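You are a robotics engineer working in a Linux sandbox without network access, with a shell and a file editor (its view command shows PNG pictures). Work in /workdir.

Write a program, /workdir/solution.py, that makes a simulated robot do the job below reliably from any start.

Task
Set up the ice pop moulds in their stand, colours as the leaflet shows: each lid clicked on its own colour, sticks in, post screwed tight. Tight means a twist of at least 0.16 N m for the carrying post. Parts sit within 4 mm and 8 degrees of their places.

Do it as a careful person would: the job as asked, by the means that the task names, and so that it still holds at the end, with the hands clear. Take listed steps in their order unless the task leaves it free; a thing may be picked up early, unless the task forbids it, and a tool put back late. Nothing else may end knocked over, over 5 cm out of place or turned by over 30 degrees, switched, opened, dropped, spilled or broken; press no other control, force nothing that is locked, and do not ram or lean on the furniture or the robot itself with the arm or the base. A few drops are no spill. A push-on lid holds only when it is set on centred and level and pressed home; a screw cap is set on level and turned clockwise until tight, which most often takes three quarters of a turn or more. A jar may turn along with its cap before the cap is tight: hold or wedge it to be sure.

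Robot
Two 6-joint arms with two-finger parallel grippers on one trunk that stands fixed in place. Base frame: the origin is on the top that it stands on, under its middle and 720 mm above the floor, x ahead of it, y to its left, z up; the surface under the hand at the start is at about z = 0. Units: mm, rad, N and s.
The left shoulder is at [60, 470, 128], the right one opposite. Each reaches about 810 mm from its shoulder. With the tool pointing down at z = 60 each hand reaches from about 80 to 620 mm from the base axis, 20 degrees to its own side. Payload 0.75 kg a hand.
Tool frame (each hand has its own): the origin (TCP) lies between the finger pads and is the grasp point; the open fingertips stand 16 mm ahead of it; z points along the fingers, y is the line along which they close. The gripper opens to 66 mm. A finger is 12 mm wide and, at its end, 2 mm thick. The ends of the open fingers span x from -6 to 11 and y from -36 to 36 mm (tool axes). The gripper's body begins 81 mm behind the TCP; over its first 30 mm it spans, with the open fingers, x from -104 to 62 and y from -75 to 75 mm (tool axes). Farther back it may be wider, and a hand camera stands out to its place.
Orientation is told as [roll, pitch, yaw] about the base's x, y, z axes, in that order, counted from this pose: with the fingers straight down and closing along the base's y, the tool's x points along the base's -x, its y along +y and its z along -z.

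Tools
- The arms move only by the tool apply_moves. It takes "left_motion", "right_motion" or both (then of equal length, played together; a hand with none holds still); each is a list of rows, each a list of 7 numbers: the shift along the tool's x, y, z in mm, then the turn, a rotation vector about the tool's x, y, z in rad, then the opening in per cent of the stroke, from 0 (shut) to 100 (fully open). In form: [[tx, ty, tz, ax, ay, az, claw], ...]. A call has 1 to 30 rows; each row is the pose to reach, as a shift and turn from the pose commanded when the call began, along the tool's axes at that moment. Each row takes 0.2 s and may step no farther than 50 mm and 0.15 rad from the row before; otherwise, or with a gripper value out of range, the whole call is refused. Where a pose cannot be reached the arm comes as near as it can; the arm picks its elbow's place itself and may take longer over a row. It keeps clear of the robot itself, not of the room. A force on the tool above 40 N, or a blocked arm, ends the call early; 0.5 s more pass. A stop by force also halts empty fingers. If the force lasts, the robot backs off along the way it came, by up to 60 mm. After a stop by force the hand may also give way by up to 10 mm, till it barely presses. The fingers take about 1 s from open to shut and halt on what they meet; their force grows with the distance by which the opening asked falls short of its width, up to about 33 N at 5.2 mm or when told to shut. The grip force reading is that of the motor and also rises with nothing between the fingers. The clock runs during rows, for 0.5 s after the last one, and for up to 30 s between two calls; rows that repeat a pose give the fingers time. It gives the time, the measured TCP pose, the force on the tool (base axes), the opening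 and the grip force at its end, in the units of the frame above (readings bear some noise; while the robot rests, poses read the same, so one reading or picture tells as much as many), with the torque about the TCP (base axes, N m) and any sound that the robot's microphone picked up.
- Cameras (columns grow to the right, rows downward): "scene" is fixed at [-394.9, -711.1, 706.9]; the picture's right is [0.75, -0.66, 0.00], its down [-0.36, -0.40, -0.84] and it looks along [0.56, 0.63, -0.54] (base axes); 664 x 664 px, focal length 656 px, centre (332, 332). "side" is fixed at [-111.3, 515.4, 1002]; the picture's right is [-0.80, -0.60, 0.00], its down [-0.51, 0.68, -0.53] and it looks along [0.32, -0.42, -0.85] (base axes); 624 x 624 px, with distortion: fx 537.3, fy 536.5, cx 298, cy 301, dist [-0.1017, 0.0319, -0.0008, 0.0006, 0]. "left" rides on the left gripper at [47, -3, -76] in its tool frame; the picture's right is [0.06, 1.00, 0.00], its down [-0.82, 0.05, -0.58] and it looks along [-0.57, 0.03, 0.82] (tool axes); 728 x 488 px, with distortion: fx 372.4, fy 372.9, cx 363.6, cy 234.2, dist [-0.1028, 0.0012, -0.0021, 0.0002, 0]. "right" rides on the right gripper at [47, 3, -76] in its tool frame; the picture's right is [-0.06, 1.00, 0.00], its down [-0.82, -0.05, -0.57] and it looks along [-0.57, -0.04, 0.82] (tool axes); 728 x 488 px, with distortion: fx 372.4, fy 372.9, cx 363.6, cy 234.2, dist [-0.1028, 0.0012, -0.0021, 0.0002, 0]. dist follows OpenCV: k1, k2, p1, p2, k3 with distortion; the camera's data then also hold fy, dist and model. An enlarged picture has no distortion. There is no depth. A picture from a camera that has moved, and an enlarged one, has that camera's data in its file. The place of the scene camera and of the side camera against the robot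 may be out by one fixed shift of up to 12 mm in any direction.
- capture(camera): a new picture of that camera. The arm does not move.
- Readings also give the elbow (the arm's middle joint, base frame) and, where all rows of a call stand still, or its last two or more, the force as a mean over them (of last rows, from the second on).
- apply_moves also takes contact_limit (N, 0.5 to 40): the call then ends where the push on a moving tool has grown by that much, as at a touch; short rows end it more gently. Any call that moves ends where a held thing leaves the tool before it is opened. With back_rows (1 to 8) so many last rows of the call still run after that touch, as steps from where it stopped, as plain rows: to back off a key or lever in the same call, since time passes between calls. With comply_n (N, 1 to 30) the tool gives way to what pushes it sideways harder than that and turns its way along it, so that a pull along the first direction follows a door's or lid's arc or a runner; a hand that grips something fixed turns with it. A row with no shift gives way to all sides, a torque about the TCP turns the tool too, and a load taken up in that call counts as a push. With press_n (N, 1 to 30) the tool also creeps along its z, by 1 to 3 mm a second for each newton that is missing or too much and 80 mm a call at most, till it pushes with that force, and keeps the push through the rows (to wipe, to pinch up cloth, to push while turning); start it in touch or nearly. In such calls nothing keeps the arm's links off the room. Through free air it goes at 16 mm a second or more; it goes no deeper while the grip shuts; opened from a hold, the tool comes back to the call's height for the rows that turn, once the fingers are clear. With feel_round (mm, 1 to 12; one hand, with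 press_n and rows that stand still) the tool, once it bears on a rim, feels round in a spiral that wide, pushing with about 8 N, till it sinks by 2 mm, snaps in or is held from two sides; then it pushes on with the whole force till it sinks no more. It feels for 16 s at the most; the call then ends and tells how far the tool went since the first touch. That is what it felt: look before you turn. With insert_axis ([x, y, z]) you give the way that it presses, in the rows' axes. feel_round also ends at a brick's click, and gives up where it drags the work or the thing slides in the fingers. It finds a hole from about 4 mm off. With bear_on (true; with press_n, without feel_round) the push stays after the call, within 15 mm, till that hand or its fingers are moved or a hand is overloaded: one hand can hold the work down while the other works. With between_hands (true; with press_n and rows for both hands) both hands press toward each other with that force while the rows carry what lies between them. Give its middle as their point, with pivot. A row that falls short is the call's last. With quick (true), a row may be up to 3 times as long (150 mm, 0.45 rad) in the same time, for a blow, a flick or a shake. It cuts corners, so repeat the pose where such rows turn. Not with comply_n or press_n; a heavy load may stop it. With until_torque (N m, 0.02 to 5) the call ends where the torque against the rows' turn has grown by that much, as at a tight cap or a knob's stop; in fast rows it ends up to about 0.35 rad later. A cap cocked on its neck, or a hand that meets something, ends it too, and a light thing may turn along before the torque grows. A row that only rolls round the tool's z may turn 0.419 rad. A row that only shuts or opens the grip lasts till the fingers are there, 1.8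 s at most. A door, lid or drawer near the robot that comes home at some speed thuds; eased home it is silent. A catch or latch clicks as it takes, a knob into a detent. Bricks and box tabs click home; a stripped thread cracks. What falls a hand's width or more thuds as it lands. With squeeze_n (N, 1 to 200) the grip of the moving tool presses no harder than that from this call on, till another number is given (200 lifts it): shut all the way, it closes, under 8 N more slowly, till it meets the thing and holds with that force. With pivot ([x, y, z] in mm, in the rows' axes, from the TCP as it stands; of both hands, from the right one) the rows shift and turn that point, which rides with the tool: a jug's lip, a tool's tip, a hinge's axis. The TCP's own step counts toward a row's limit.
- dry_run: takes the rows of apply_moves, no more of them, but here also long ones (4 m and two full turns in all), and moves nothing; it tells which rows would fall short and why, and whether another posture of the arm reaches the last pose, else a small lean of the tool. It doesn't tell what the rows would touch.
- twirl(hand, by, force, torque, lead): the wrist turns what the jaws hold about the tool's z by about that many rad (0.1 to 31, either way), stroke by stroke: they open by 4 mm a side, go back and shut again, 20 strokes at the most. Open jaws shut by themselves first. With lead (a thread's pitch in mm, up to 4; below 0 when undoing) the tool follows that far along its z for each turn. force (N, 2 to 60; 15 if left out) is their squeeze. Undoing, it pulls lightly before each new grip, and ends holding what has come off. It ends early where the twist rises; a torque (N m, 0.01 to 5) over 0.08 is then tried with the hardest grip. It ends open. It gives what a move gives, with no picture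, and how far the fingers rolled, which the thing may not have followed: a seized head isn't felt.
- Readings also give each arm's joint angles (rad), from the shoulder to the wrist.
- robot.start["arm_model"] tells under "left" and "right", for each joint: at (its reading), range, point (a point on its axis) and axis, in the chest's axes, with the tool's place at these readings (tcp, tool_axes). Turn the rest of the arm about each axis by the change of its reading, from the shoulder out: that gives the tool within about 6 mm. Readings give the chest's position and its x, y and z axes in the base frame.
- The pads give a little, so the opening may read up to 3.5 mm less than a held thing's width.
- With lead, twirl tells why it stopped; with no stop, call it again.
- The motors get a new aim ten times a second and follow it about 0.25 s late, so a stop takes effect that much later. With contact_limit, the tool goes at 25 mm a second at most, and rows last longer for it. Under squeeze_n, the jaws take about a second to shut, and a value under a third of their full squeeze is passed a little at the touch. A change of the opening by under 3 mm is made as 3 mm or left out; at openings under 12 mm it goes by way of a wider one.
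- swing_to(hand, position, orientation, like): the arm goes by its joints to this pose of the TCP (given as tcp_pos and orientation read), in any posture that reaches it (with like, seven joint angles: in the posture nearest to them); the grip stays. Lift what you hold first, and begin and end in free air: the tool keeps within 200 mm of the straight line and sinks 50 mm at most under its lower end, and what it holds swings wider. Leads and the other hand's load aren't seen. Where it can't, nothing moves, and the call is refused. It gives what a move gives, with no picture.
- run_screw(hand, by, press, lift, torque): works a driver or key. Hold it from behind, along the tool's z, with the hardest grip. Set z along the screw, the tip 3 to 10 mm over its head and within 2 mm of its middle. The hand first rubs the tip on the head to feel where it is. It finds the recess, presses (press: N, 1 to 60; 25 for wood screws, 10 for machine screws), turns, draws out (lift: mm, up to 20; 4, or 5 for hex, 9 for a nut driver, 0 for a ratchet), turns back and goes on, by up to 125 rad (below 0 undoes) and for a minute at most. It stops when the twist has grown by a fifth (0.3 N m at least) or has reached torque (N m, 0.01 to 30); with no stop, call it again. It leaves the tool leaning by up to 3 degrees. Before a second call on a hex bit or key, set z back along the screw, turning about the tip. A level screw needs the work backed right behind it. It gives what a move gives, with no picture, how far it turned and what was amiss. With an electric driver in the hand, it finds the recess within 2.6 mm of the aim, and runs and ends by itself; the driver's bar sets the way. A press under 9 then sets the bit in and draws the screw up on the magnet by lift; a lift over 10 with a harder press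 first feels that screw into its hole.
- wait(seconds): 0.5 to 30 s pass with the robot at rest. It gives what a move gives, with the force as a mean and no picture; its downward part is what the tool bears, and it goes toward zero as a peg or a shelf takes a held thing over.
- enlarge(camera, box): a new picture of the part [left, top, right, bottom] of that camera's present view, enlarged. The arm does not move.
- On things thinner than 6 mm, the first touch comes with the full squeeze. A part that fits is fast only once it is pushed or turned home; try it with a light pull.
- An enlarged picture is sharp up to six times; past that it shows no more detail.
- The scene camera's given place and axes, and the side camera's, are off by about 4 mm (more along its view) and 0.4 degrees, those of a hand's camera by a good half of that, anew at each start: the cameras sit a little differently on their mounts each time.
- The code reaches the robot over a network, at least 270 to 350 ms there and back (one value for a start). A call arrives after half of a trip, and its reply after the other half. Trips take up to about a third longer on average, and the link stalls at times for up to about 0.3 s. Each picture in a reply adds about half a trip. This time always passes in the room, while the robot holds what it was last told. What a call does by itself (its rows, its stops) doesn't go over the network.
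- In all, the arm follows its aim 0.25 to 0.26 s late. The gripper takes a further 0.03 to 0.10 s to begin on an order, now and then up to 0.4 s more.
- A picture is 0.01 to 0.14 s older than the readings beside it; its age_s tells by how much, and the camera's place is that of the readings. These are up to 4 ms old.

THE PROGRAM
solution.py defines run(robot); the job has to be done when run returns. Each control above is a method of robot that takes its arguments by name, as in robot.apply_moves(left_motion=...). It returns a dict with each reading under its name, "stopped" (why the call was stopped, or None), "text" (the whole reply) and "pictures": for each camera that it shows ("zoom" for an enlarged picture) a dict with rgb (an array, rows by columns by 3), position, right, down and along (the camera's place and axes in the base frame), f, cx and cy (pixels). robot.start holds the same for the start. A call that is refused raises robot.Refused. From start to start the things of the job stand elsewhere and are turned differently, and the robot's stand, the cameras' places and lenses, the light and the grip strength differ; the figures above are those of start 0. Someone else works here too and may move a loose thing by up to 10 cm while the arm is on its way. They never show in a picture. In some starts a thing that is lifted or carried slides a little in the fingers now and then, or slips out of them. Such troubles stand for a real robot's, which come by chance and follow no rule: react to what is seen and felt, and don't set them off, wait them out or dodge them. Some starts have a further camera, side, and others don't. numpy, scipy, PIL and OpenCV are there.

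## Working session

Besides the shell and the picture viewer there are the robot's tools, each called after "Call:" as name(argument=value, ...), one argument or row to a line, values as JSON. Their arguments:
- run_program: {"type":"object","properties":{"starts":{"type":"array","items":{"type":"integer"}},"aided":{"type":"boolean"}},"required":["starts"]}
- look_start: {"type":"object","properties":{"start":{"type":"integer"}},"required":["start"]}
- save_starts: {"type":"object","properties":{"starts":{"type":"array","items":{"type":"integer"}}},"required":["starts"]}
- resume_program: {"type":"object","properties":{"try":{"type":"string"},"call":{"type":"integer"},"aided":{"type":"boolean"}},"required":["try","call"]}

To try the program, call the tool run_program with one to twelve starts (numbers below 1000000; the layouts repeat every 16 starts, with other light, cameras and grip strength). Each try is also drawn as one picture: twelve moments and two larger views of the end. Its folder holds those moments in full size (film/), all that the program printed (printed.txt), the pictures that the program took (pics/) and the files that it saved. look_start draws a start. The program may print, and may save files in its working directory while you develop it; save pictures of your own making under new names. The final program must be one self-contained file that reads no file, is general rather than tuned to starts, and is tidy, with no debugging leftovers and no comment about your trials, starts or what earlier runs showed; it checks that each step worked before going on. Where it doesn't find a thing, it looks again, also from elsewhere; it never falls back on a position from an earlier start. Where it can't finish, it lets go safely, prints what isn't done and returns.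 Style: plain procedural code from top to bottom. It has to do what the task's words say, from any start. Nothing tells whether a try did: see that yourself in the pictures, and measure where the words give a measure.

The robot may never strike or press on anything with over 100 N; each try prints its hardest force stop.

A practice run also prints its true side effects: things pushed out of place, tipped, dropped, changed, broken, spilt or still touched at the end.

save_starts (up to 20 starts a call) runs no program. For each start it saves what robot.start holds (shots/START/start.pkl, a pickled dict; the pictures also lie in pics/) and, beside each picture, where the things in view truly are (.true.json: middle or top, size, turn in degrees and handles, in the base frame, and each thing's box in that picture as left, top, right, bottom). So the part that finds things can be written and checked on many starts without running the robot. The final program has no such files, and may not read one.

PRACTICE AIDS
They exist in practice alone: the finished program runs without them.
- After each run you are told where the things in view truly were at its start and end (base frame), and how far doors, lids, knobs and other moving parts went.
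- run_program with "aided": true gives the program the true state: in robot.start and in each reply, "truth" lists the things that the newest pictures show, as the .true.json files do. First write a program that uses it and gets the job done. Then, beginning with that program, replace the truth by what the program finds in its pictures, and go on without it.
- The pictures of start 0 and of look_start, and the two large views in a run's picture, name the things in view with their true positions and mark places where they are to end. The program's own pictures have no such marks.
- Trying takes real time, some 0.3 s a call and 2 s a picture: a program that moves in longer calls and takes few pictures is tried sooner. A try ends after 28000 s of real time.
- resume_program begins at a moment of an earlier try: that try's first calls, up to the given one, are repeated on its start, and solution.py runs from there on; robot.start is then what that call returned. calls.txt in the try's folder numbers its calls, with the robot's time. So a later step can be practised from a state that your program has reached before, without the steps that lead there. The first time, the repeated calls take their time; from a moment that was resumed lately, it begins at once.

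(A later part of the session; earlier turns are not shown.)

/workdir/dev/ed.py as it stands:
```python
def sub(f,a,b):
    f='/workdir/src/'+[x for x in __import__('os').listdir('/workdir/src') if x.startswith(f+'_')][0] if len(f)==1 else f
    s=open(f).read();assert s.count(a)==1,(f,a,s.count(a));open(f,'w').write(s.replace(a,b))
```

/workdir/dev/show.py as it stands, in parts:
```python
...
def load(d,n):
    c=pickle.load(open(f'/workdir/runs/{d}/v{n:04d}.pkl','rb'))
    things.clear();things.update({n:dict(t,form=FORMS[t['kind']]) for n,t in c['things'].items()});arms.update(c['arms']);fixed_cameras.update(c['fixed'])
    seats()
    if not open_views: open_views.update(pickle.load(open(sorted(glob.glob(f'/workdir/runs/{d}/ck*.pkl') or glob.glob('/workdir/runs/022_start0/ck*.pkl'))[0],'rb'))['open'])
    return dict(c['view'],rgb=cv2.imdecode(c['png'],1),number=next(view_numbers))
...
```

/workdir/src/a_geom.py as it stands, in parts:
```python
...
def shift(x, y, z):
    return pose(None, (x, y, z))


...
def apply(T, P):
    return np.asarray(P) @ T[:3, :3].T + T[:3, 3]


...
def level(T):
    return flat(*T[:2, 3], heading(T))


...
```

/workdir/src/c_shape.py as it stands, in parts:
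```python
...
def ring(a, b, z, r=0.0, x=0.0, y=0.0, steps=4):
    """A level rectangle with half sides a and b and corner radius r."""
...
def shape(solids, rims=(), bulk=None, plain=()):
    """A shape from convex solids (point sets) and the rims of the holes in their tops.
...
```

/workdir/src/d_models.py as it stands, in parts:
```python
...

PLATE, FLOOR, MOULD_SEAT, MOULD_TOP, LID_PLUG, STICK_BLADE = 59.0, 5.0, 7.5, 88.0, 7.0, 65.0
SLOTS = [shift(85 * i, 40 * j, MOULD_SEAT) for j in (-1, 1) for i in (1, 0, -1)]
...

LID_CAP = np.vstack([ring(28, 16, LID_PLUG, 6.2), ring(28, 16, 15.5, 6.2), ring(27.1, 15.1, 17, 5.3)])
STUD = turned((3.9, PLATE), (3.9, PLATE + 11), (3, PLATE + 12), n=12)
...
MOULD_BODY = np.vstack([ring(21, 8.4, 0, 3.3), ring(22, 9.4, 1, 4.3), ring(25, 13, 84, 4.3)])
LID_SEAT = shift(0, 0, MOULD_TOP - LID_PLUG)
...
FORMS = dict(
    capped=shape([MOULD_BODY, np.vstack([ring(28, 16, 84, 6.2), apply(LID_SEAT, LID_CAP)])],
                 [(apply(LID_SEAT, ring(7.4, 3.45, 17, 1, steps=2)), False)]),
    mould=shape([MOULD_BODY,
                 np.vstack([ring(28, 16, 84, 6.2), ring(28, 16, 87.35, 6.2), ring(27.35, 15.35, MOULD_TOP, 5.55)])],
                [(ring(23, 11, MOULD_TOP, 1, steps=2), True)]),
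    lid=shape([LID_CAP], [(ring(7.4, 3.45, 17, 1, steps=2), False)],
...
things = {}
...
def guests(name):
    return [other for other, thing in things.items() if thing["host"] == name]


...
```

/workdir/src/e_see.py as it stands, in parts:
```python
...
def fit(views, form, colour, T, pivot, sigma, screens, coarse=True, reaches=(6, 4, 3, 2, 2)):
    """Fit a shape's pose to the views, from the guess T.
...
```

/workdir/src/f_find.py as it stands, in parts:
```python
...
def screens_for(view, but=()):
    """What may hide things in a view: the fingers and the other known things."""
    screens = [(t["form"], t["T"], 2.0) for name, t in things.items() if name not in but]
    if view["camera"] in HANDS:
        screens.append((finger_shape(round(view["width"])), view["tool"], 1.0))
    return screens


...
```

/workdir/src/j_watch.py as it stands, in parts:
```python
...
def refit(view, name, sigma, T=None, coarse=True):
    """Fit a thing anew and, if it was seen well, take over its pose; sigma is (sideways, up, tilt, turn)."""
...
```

View /workdir/v/a.png

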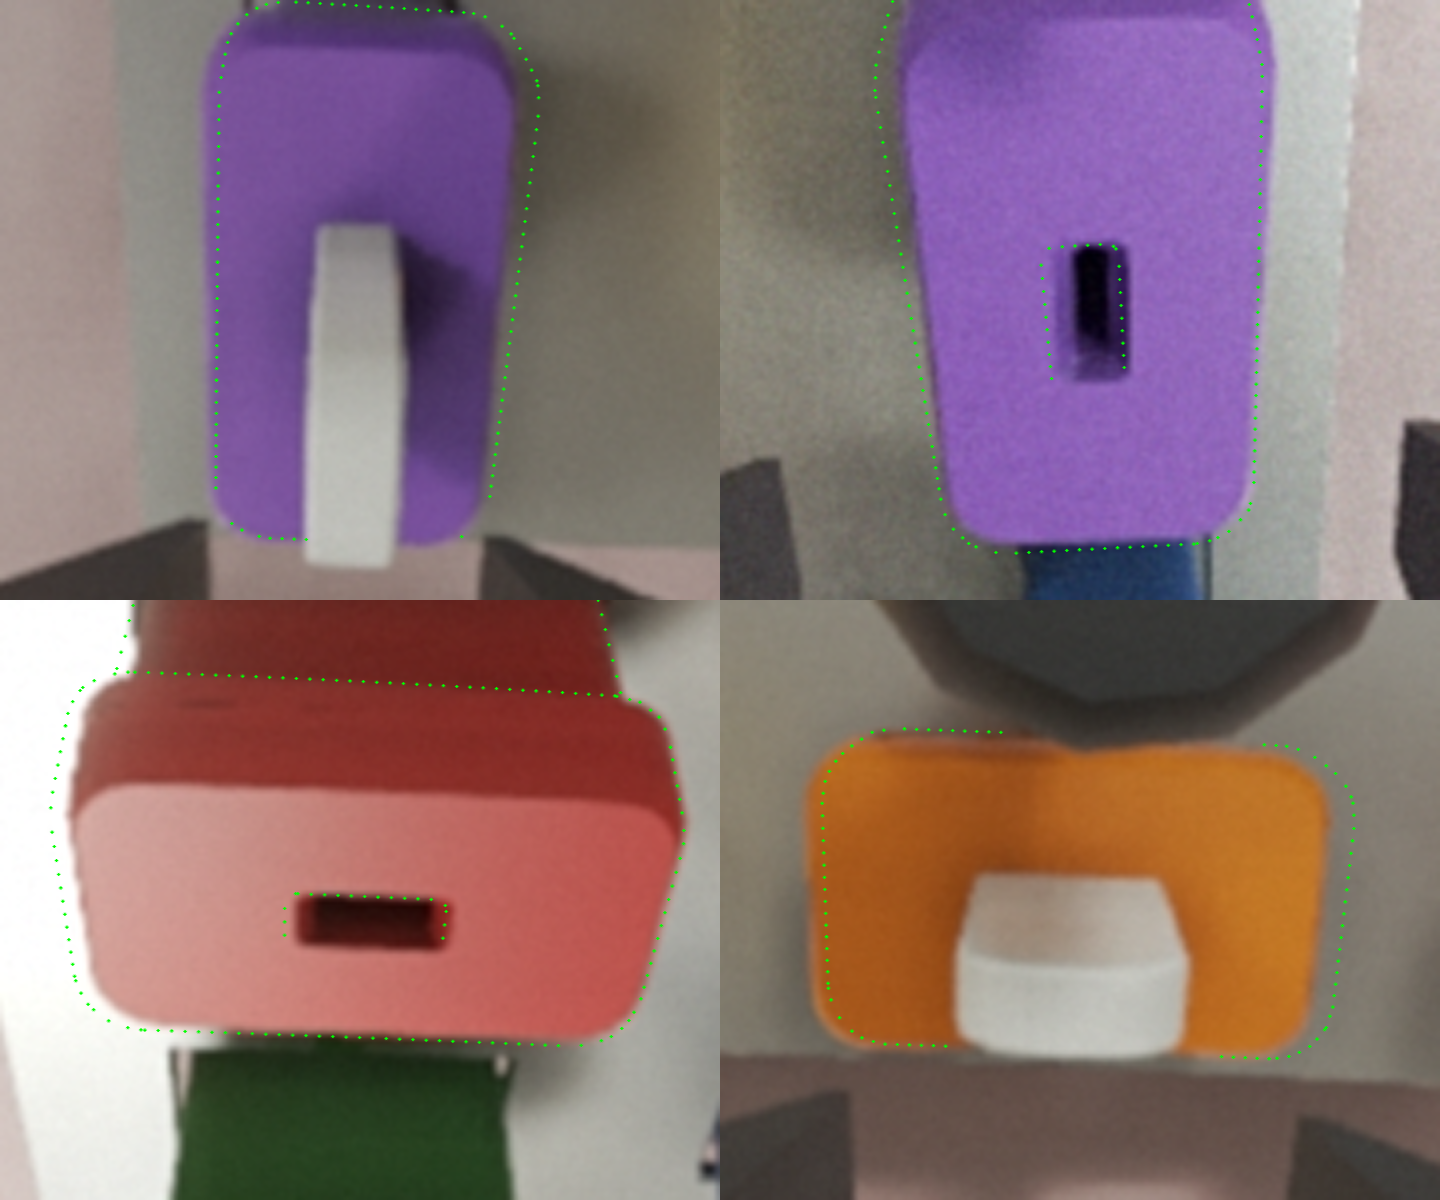

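```bash
cd /workdir; cat > dev/d8.py <<'EOF'
exec(open('/workdir/dev/show.py').read())
cases=[('024_start0',638,'purple'),('024_start0',655,'purple'),('024_start0',660,'purple'),('024_start0',573,'purple'),('024_start0',680,'red'),('024_start0',726,'green'),('024_start0',876,'yellow'),('023_start0',388,'red'),('023_start0',461,'green'),('023_start0',525,'blue'),('024_start0',625,'orange'),('024_start0',866,'yellow')]
for g in (1,2.2):
  @remembered
  def lab_map(view):
    a=255*(view['rgb'].astype(np.float32)/255)**g
    return cv2.transform(cv2.GaussianBlur(a,(0,0),0.8), np.array([[1 / 3, 1 / 3, 1 / 3], [1, -1, 0], [0.5, 0.5, -1]]))
  data=[]
  for d,n,c in cases:
    v=load(d,n);name=c+' mould';refit(v,'stand',(3,2,.01,.02),level(things['stand']['T']))
    T=things['stand']['T']@shift(0,0,0.5)@things[name]['seat'];sc=screens_for(v,[name]+guests(name))
    f=fit([v],FORMS['capped'],c,T,shift(*apply(T,(0,0,90))),(3,3,4,.012,.012,.03),[sc]);data.append((v,c,T,f['T'],sc))
  for it,ib,r in ((0.9,0,6.2),(1.3,0,6.2),(1.0,0.3,6.2),(0.6,0.6,6.2),(1,0.5,6.2),(1,0.3,5.5),(1,0.3,7)):
    cap=np.vstack([ring(28-ib,16-ib,7,r-ib),ring(28-it,16-it,17,r-it)])
    form=shape([MOULD_BODY,np.vstack([ring(28-ib/2,16-ib/2,84,r),ring(28-ib/2,16-ib/2,88,r),apply(LID_SEAT,cap)])],[(apply(LID_SEAT,ring(7.4,3.45,17,1,steps=2)),False)])
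    o=[]
    for v,c,T,U,sc in data:
        f=fit([v],form,c,U,shift(*apply(U,(0,0,90))),(3,3,6,.012,.012,.03),[sc],False);o.append(((apply(f['T'],(0,0,90))-apply(T,(0,0,90)))[2],f['quality']))
    o=np.array(o);print(g,it,ib,r,'z %.2f +- %.2f q %.3f'%(o[:,0].mean(),o[:,0].std(),o[:,1].mean()),o[:,0].round(1))
EOF
python dev/d8.py
```

```text
1 0.9 0 6.2 z 0.25 +- 1.83 q 0.865 [ 1.2  1.   2.2 -1.1  2.2  0.3 -0.7 -2.2 -1.  -2.1 -0.8  4. ]
1 1.3 0 6.2 z 1.61 +- 1.84 q 0.847 [ 3.7  3.4  3.1 -0.1  3.6  1.9  0.4 -1.5  0.2 -0.7  1.4  4. ]
1 1.0 0.3 6.2 z 0.93 +- 2.05 q 0.851 [ 2.   1.6  3.2 -0.2  2.8 -0.1  0.1 -1.7 -0.4 -1.3 -0.5  5.6]
1 0.6 0.6 6.2 z -1.22 +- 1.35 q 0.881 [-0.2 -0.6 -1.2 -2.  -0.  -2.3 -0.8 -2.2 -2.8 -2.6 -2.2  2.1]
1 1 0.5 6.2 z 1.16 +- 2.23 q 0.862 [ 2.2  1.6  3.2 -0.   3.5  0.1  0.2 -1.4 -0.2 -1.2 -0.6  6.5]
1 1 0.3 5.5 z 0.82 +- 2.18 q 0.836 [ 1.9  1.6  3.3 -0.5  3.2 -0.2 -0.7 -2.  -0.3 -1.4 -0.7  5.5]
1 1 0.3 7 z 1.41 +- 1.98 q 0.878 [ 2.5  2.2  3.2  0.   2.4  1.7  1.4 -1.2 -0.2 -1.  -0.2  6. ]
2.2 0.9 0 6.2 z 0.01 +- 1.96 q 0.880 [ 0.1 -0.9  2.3 -1.3  3.2 -1.5  0.2 -1.6 -2.1 -2.3  0.3  3.7]
2.2 1.3 0 6.2 z 1.42 +- 1.73 q 0.858 [ 2.7  1.2  3.1 -0.3  4.3  1.1  1.4 -1.  -0.4 -0.7  2.   3.9]
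2.2 1.0 0.3 6.2 z 0.93 +- 1.98 q 0.885 [ 1.  -0.4  3.3 -0.5  3.6 -0.2  0.9 -1.  -0.2 -1.5  0.8  5.2]
2.2 0.6 0.6 6.2 z -1.23 +- 1.35 q 0.901 [-1.3 -2.2 -1.3 -2.1  0.2 -2.2 -0.1 -1.4 -2.7 -2.7 -1.1  2.1]
2.2 1 0.5 6.2 z 1.13 +- 1.98 q 0.880 [ 1.1 -0.2  3.3 -0.2  3.4  0.2  1.4 -0.8 -0.1 -1.3  0.8  5.8]
2.2 1 0.3 5.5 z 0.64 +- 2.14 q 0.823 [ 0.8 -0.5  3.3 -0.7  3.7 -0.1  0.4 -1.3 -1.9 -1.7  0.8  4.9]
2.2 1 0.3 7 z 1.29 +- 1.85 q 0.886 [ 1.5  0.3  3.4 -0.1  2.7  0.3  2.2 -0.7  0.2 -1.   1.1  5.7]
```

```bash
cd /workdir; python - <<'EOF'
exec(open('dev/ed.py').read())
sub('d','LID_CAP = np.vstack([ring(28, 16, LID_PLUG, 6.2), ring(28, 16, 15.5, 6.2), ring(27.1, 15.1, 17, 5.3)])',
'''LID_CAP = np.vstack([ring(27.35, 15.35, LID_PLUG, 6.3), ring(27.25, 15.25, 17, 6.3)])
FLANGE = np.vstack([ring(27.6, 15.6, 84, 6.3), ring(27.5, 15.5, MOULD_TOP, 6.3)])''')
sub('d','np.vstack([ring(28, 16, 84, 6.2), apply(LID_SEAT, LID_CAP)])','np.vstack([FLANGE, apply(LID_SEAT, LID_CAP)])')
sub('d','''    mould=shape([MOULD_BODY,
                 np.vstack([ring(28, 16, 84, 6.2), ring(28, 16, 87.35, 6.2), ring(27.35, 15.35, MOULD_TOP, 5.55)])],
                [(ring(23, 11, MOULD_TOP, 1, steps=2), True)]),''','''    mould=shape([MOULD_BODY, FLANGE], [(ring(23, 11, MOULD_TOP, 1, steps=2), True)]),''')
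sub('d','59.0, 5.0, 7.5, 88.0','59.0, 5.0, 8.0, 88.0')
EOF
cat > dev/d8.py <<'EOF'
exec(open('/workdir/dev/show.py').read())
cases=[('022_start0',170,'yellow'),('022_start0',203,'purple'),('022_start0',251,'orange'),('022_start0',323,'blue'),('022_start0',343,'red'),('022_start0',365,'green'),('024_start0',552,'purple'),('024_start0',562,'purple'),('024_start0',611,'orange')]
data=[]
for d,n,c in cases:
    v=load(d,n);name=c+' mould';refit(v,'stand',(3,2,.01,.02),level(things['stand']['T']))
    T=things['stand']['T']@things[name]['seat'];sc=screens_for(v,[name])
    f=fit([v],FORMS['mould'],c,T,shift(*apply(T,(0,0,90))),(3,3,4,.012,.012,.03),[sc]);data.append((v,c,T,f['T'],sc))
for ins,h,hole,body in ((0.45,84,0,0),(0.7,84,0,0),(0.2,84,0,0),(0.45,85,0,0),(0.45,84,0.3,0),(0.45,84,-0.3,0),(0.45,84,0,.5),(0.45,84,0,1)):
    B=np.vstack([ring(21-body, 8.4-body, 0, 3.3), ring(22-body, 9.4-body, 1, 4.3), ring(25-body, 13-body, 84, 4.3)])
    form=shape([B,np.vstack([ring(28-ins,16-ins,h,6.3),ring(28-ins,16-ins,88,6.3)])],[(ring(23+hole,11+hole,88,1,steps=2),True)])
    o=[]
    for v,c,T,U,sc in data:
        f=fit([v],form,c,U,shift(*apply(U,(0,0,90))),(3,3,6,.012,.012,.03),[sc],False);o.append(((apply(f['T'],(0,0,90))-apply(T,(0,0,90)))[2],f['quality']))
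    o=np.array(o);print(ins,h,hole,body,'z %.2f +- %.2f q %.3f'%(o[:6,0].mean(),o[:6,0].std(),o[:,1].mean()),o[:,0].round(1),o[:,1])
EOF
python dev/d8.py
```

```text
0.45 84 0 0 z -0.44 +- 0.86 q 0.884 [ 0.5  0.2 -1.6 -1.1 -1.1  0.6 -1.  -0.  -0.4] [0.91 0.98 0.82 0.97 0.99 0.99 0.83 0.84 0.63]
0.7 84 0 0 z 0.73 +- 1.11 q 0.819 [ 1.5  1.4 -1.2 -0.1  0.5  2.1 -0.1  1.4  0.5] [0.83 0.94 0.61 0.75 0.95 0.95 0.77 0.91 0.65]
0.2 84 0 0 z -1.64 +- 0.64 q 0.885 [-0.9 -1.3 -2.2 -2.  -2.5 -0.9 -1.1 -0.8 -1.5] [0.9  1.   0.88 0.99 0.99 1.   0.76 0.76 0.69]
0.45 85 0 0 z -0.50 +- 0.94 q 0.873 [ 0.2  0.3 -1.9 -1.3 -1.   0.7 -0.9  0.4 -0.6] [0.91 0.99 0.67 0.77 0.99 0.98 0.89 0.92 0.74]
0.45 84 0.3 0 z -0.59 +- 1.03 q 0.749 [ 0.3  0.2 -2.3 -1.2 -1.1  0.6 -2.  -0.7 -0.3] [0.71 0.77 0.59 0.7  0.72 0.8  0.9  0.89 0.66]
0.45 84 -0.3 0 z 0.17 +- 0.90 q 0.878 [ 1.1  0.9 -0.9 -0.8 -0.5  1.2  0.9  1.4 -0.4] [0.89 0.99 0.86 1.   1.   1.   0.75 0.74 0.68]
0.45 84 0 0.5 z -0.30 +- 0.80 q 0.892 [ 0.7  0.1 -1.4 -0.7 -1.1  0.6 -1.9 -0.2 -0.2] [0.91 0.99 0.81 0.99 0.98 0.99 0.85 0.84 0.67]
0.45 84 0 1 z -0.36 +- 0.82 q 0.880 [ 0.6  0.1 -1.5 -0.9 -1.1  0.6 -1.7 -0.4 -0.3] [0.89 0.98 0.79 0.94 0.98 0.99 0.83 0.86 0.64]
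```

```bash
cd /workdir; ls; wc -l src/*.py dev/*.py; cat dev/mk.sh; cat src/a_geom.py src/b_arm.py
```

```text
__pycache__
dev
pics
runs
shots
solution.py
src
start0
v
   100 src/a_geom.py
   176 src/b_arm.py
    86 src/c_shape.py
    99 src/d_models.py
   344 src/e_see.py
   251 src/f_find.py
   141 src/g_travel.py
   175 src/h_survey.py
   138 src/i_plan.py
   163 src/j_watch.py
   180 src/k_act.py
   123 src/l_job.py
    22 dev/d1.py
    17 dev/d2.py
    22 dev/d3.py
    18 dev/d4.py
    19 dev/d5.py
    28 dev/d6.py
    46 dev/d7.py
    14 dev/d8.py
    44 dev/dims.py
     3 dev/ed.py
    41 dev/exp1.py
    35 dev/exp2.py
    21 dev/exp3.py
    41 dev/exp4.py
    28 dev/exp5.py
    22 dev/exp6.py
    21 dev/exp7.py
    13 dev/exp8.py
    13 dev/exp9.py
    33 dev/exphead.py
    78 dev/fit0.py
    81 dev/h.py
    41 dev/kin0.py
    25 dev/lib.py
    19 dev/r1.py
     6 dev/s1.py
    31 dev/show.py
    16 dev/t1.py
    11 dev/t10.py
     7 dev/t11.py
    23 dev/t12.py
     4 dev/t13.py
    27 dev/t2.py
     7 dev/t3.py
    23 dev/t4.py
     6 dev/t5.py
    12 dev/t6.py
    11 dev/t7.py
     7 dev/t8.py
    21 dev/t9.py
    27 dev/u.py
  2960 total
#!/bin/bash
# usage: mk.sh [extra files] -> solution.py
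cd /workdir; cat $(ls src/*.py) "$@" > solution.py; python -m py_compile solution.py && wc -l solution.py
"""Ice pop set: screw the post on, then put in the moulds, the lids and the sticks.

Lengths are in mm, angles in rad, poses are 4 x 4 matrices in the base frame.
Each part is found by fitting its outline to the pictures. A grip is chosen that is
free of collisions at both ends; the hand's camera then guides the pick and the placing.
"""
import functools
import itertools

import cv2
import numpy as np
from numpy.linalg import inv, norm
from scipy.optimize import least_squares
from scipy.spatial import ConvexHull
from scipy.spatial.transform import Rotation

HANDS = ("left", "right")
COLOURS = ("red", "orange", "yellow", "green", "blue", "purple")
UP = np.array([0.0, 0.0, 1.0])


# ---------------------------------------------------------------- poses

def rot_x(a):
    c, s = np.cos(a), np.sin(a)
    return np.array([[1, 0, 0], [0, c, -s], [0, s, c]])


def rot_y(a):
    c, s = np.cos(a), np.sin(a)
    return np.array([[c, 0, s], [0, 1, 0], [-s, 0, c]])


def rot_z(a):
    c, s = np.cos(a), np.sin(a)
    return np.array([[c, -s, 0], [s, c, 0], [0, 0, 1]])


def pose(R=None, p=(0, 0, 0)):
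    T = np.eye(4)
    if R is not None:
        T[:3, :3] = R
    T[:3, 3] = p
    return T


def shift(x, y, z):
    return pose(None, (x, y, z))


def flat(x, y, yaw, z=0.0):
    return pose(rot_z(yaw), (x, y, z))


def twist(x):
    """The pose for a shift and a rotation vector."""
    return pose(cv2.Rodrigues(np.array(x[3:6], float))[0], x[:3])


def untwist(T):
    return np.r_[T[:3, 3], Rotation.from_matrix(T[:3, :3]).as_rotvec()]


def apply(T, P):
    return np.asarray(P) @ T[:3, :3].T + T[:3, 3]


def unit(v):
    return v / (norm(v, axis=-1, keepdims=True) + 1e-12)


def angle(a, b):
    return float(np.arccos(np.clip(unit(a) @ unit(b), -1, 1)))


def wrap(a):
    return (a + np.pi) % (2 * np.pi) - np.pi


def heading(T):
    return np.arctan2(T[1, 0], T[0, 0])


def level(T):
    return flat(*T[:2, 3], heading(T))


def blend(A, B, t):
    turn = untwist(inv(A) @ B)[3:]
    return pose(A[:3, :3] @ twist(np.r_[0, 0, 0, turn * t])[:3, :3], A[:3, 3] + (B[:3, 3] - A[:3, 3]) * t)


HALF_TURN = flat(0, 0, np.pi)
FINGERS_DOWN = np.diag([-1.0, 1.0, -1.0])


def tool_pose(x, y, z, yaw=0.0, pitch=0.0):
    return pose(rot_z(yaw) @ rot_y(pitch) @ FINGERS_DOWN, (x, y, z))


# ---------------------------------------------------------------- the arms

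SHOULDERS = dict(left=np.array([60.0, 470, 128]), right=np.array([60.0, -470, 128]))
UPPER_ARM, UPPER_BEND, FOREARM, HAND_LENGTH = np.hypot(300, 59.55), np.arctan2(59.55, 300), 300.0, 199.7
WRIST_TO_TOOL = np.array([[0.0, 0, 1], [0, 1, 0], [-1, 0, 0]])
LOWEST = np.array([-2.5, -1.6, 0.5, -2.8, 0.3, -2.85])
HIGHEST = np.array([2.5, 1.12, 2.85, 2.8, 2.05, 2.85])
STROKE = 66.0

arms = {}
sounds = []


class Failed(Exception):
    """A step did not work; the message says why."""


def elbow_and_wrist(hand, q):
    out = np.array([np.cos(q[0]), np.sin(q[0]), 0])
    elbow = SHOULDERS[hand] + UPPER_ARM * (out * np.sin(q[1] + UPPER_BEND) + UP * np.cos(q[1] + UPPER_BEND))
    return elbow, elbow + FOREARM * (out * np.sin(q[1] + q[2]) + UP * np.cos(q[1] + q[2]))


def forward(hand, q):
    """The tool's pose at these six joint angles."""
    R = rot_z(q[0]) @ rot_y(q[1] + q[2] - np.pi / 2) @ rot_x(q[3]) @ rot_y(q[4]) @ rot_x(q[5]) @ WRIST_TO_TOOL
    return pose(R, elbow_and_wrist(hand, q)[1] + HAND_LENGTH * R[:, 2])


def joints_for(hand, T):
    """The joint angles for tool poses, elbow up and wrist bent down; out of reach the arm is stretched."""
    w = T[..., :3, 3] - HAND_LENGTH * T[..., :3, 2] - SHOULDERS[hand]
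    turn, rise = np.arctan2(w[..., 1], w[..., 0]), np.arctan2(w[..., 2], np.hypot(w[..., 0], w[..., 1]))
    d = np.clip(norm(w, axis=-1), 20, UPPER_ARM + FOREARM - 0.01)
    upper = np.pi / 2 - rise - np.arccos((UPPER_ARM ** 2 + d * d - FOREARM ** 2) / (2 * UPPER_ARM * d)) - UPPER_BEND
    fore = np.arccos((FOREARM ** 2 + d * d - UPPER_ARM ** 2) / (2 * FOREARM * d)) - rise
    c, s, flatness, drop = np.cos(turn), np.sin(turn), np.cos(fore), np.sin(fore)
    forearm = np.stack([c * flatness, s * flatness, -drop, -s, c, 0 * c, c * drop, s * drop, flatness], -1)
    M = forearm.reshape(w.shape + (3,)) @ T[..., :3, :3] @ WRIST_TO_TOOL.T
    return np.stack([turn, upper, fore + np.pi / 2 - upper, np.arctan2(M[..., 1, 0], -M[..., 2, 0]),
                     np.arccos(np.clip(M[..., 0, 0], -1, 1)), np.arctan2(M[..., 0, 1], M[..., 0, 2])], -1)


def leeway(hand, q):
    """How far the nearest joint is from the end of its range; below 0 the pose is not to be used."""
    q = q - arms[hand]["offset"]
    return np.minimum(q - LOWEST, HIGHEST - q).min(-1)


def read_pose(reply, hand):
    return pose(Rotation.from_euler("xyz", reply[hand + "_orientation"]).as_matrix() @ FINGERS_DOWN,
                reply[hand + "_tcp_pos"])


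def joints(hand):
    return arms[hand]["read"] + arms[hand]["offset"]


def tool(hand):
    """Where the tool truly is: the readings, put right by the calibration."""
    return forward(hand, joints(hand))


def note(reply):
    if reply.get("heard"):
        sounds.append(str(reply["heard"]))
    for hand in HANDS:
        arm = arms[hand]
        arm.update(read=joints_for(hand, read_pose(reply, hand)), width=reply[hand + "_width"],
                   force=np.array(reply[hand + "_ft_force"]))
        if arm["holds"]:
            move_thing(arm["holds"], tool(hand) @ arm["grip"])
    return reply


def set_up_arms(start):
    for hand in HANDS:
        mount = inv(read_pose(start, hand)) @ camera_pose(start["pictures"][hand])
        arms[hand] = dict(offset=np.zeros(6), mount=mount, aim=None, claw=STROKE,
                          trim=np.zeros((2, 6)), holds=None, grip=None, span=0.0)
    note(start)


def command(hand, read, way):
    """The pose to command so that the joints, which sag and rub, come to these readings going that way."""
    r = norm((elbow_and_wrist(hand, read)[1] - SHOULDERS[hand])[:2])
    sag = np.array([0, 0.07 * r - 7.5, 5.5, 0, 0, 0]) / 1000
    friction = np.array([2.2, 0.026 * r + 7.0, 7.2, 3.0, 3.4, 2.8]) / 1000
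    back, forth = arms[hand]["trim"]
    return forward(hand, read - sag + (forth + back) / 2 + way * (friction + (forth - back) / 2))


def take_aim(robot, hand):
    """Give the arm its present place as an absolute aim, since some calls leave the aim unknown."""
    arm = arms[hand]
    arm["aim"] = command(hand, arm["read"], 0)
    orientation = Rotation.from_matrix(arm["aim"][:3, :3] @ FINGERS_DOWN).as_euler("xyz")
    try:
        note(robot.swing_to(hand=hand, position=arm["aim"][:3, 3].tolist(), orientation=orientation.tolist()))
    except robot.Refused:
        arm["aim"] = forward(hand, arm["read"])


def send(robot, hand, aims, **options):
    """Play a list of commanded poses."""
    arm = arms[hand]
    claw = float(np.clip(100 * arm["claw"] / STROKE, 0, 100))
    for k in range(0, len(aims), 18):
        part = aims[k:k + 18]
        rows = [untwist(inv(arm["aim"]) @ T).tolist() + [claw] for T in part]
        reply = note(robot.apply_moves(**{hand + "_motion": rows}, **options))
        arm["aim"] = part[-1]
        if reply["stopped"] or "press_n" in options:
            take_aim(robot, hand)
            break
    if arm["holds"] and arm["width"] < 0.5 * arm["span"]:
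        name, arm["holds"] = arm["holds"], None
        lose(name, True)
        raise Failed("the %s slipped out of the fingers" % name)
    return reply


def drive(robot, hand, path, step=36, free=True):
    """Follow a path of true joint angles against sag and friction; a free move refines their estimates."""
    arm = arms[hand]
    q, way, aims = arm["read"], np.zeros(6), []
    for goal in path:
        goal = goal - arm["offset"]
        length = norm(forward(hand, q)[:3, 3] - forward(hand, goal)[:3, 3])
        count = int(max(length / step, abs(goal - q)[:3].max() * 450 / step, abs(goal - q).sum() / 0.15)) + 1
        way = np.where(abs(goal - q) > 0.0008, np.sign(goal - q), way)
        aims += [command(hand, at, way) for at in np.linspace(q, goal, count + 1)[1:]]
        q = goal
    reply = send(robot, hand, spaced(arm["aim"], aims + aims[-1:] * 2 + [command(hand, q, 0)]))
    if free and not reply["stopped"]:
        error = np.clip(q - arm["read"], -0.012, 0.012)
        arm["trim"] = np.clip(arm["trim"] + 0.35 * error * [way < 0, way > 0], -0.015, 0.015)
    return reply


def spaced(last, aims):
    """The same commanded poses, with more between them where a row would be too long."""
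    out = []
    for T in aims:
        D = untwist(inv(last) @ T)
        count = int(max(norm(D[:3]) / 48, norm(D[3:]) / 0.14)) + 1
        out += [blend(last, T, (k + 1) / count) for k in range(count)]
        last = T
    return out


def line(hand, A, B):
    count = int(max(norm(A[:3, 3] - B[:3, 3]) / 15, norm(untwist(inv(A) @ B)[3:]) / 0.1)) + 1
    return [joints_for(hand, blend(A, B, (k + 1) / count)) for k in range(count)]


def glide(robot, hand, T, step=20, free=True):
    """Move the tool in a straight line."""
    return drive(robot, hand, line(hand, tool(hand), T), step, free)


def settle(robot, hand, T, point=(0, 0, 0), within=0.7, tries=4):
    """Creep up on a pose until that point of the tool lies right; it gives the error that is left."""
    for _ in range(tries):
        if norm((apply(tool(hand), point) - apply(T, point)) * [1, 1, 0.6]) < within:
            break
        if glide(robot, hand, T)["stopped"]:
            break
    return apply(tool(hand), point) - apply(T, point)


def set_jaws(robot, hand, opening, squeeze=200):
    arms[hand]["claw"] = opening
    return send(robot, hand, [arms[hand]["aim"]] * (2 if opening == 0 else 1), squeeze_n=squeeze)
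```

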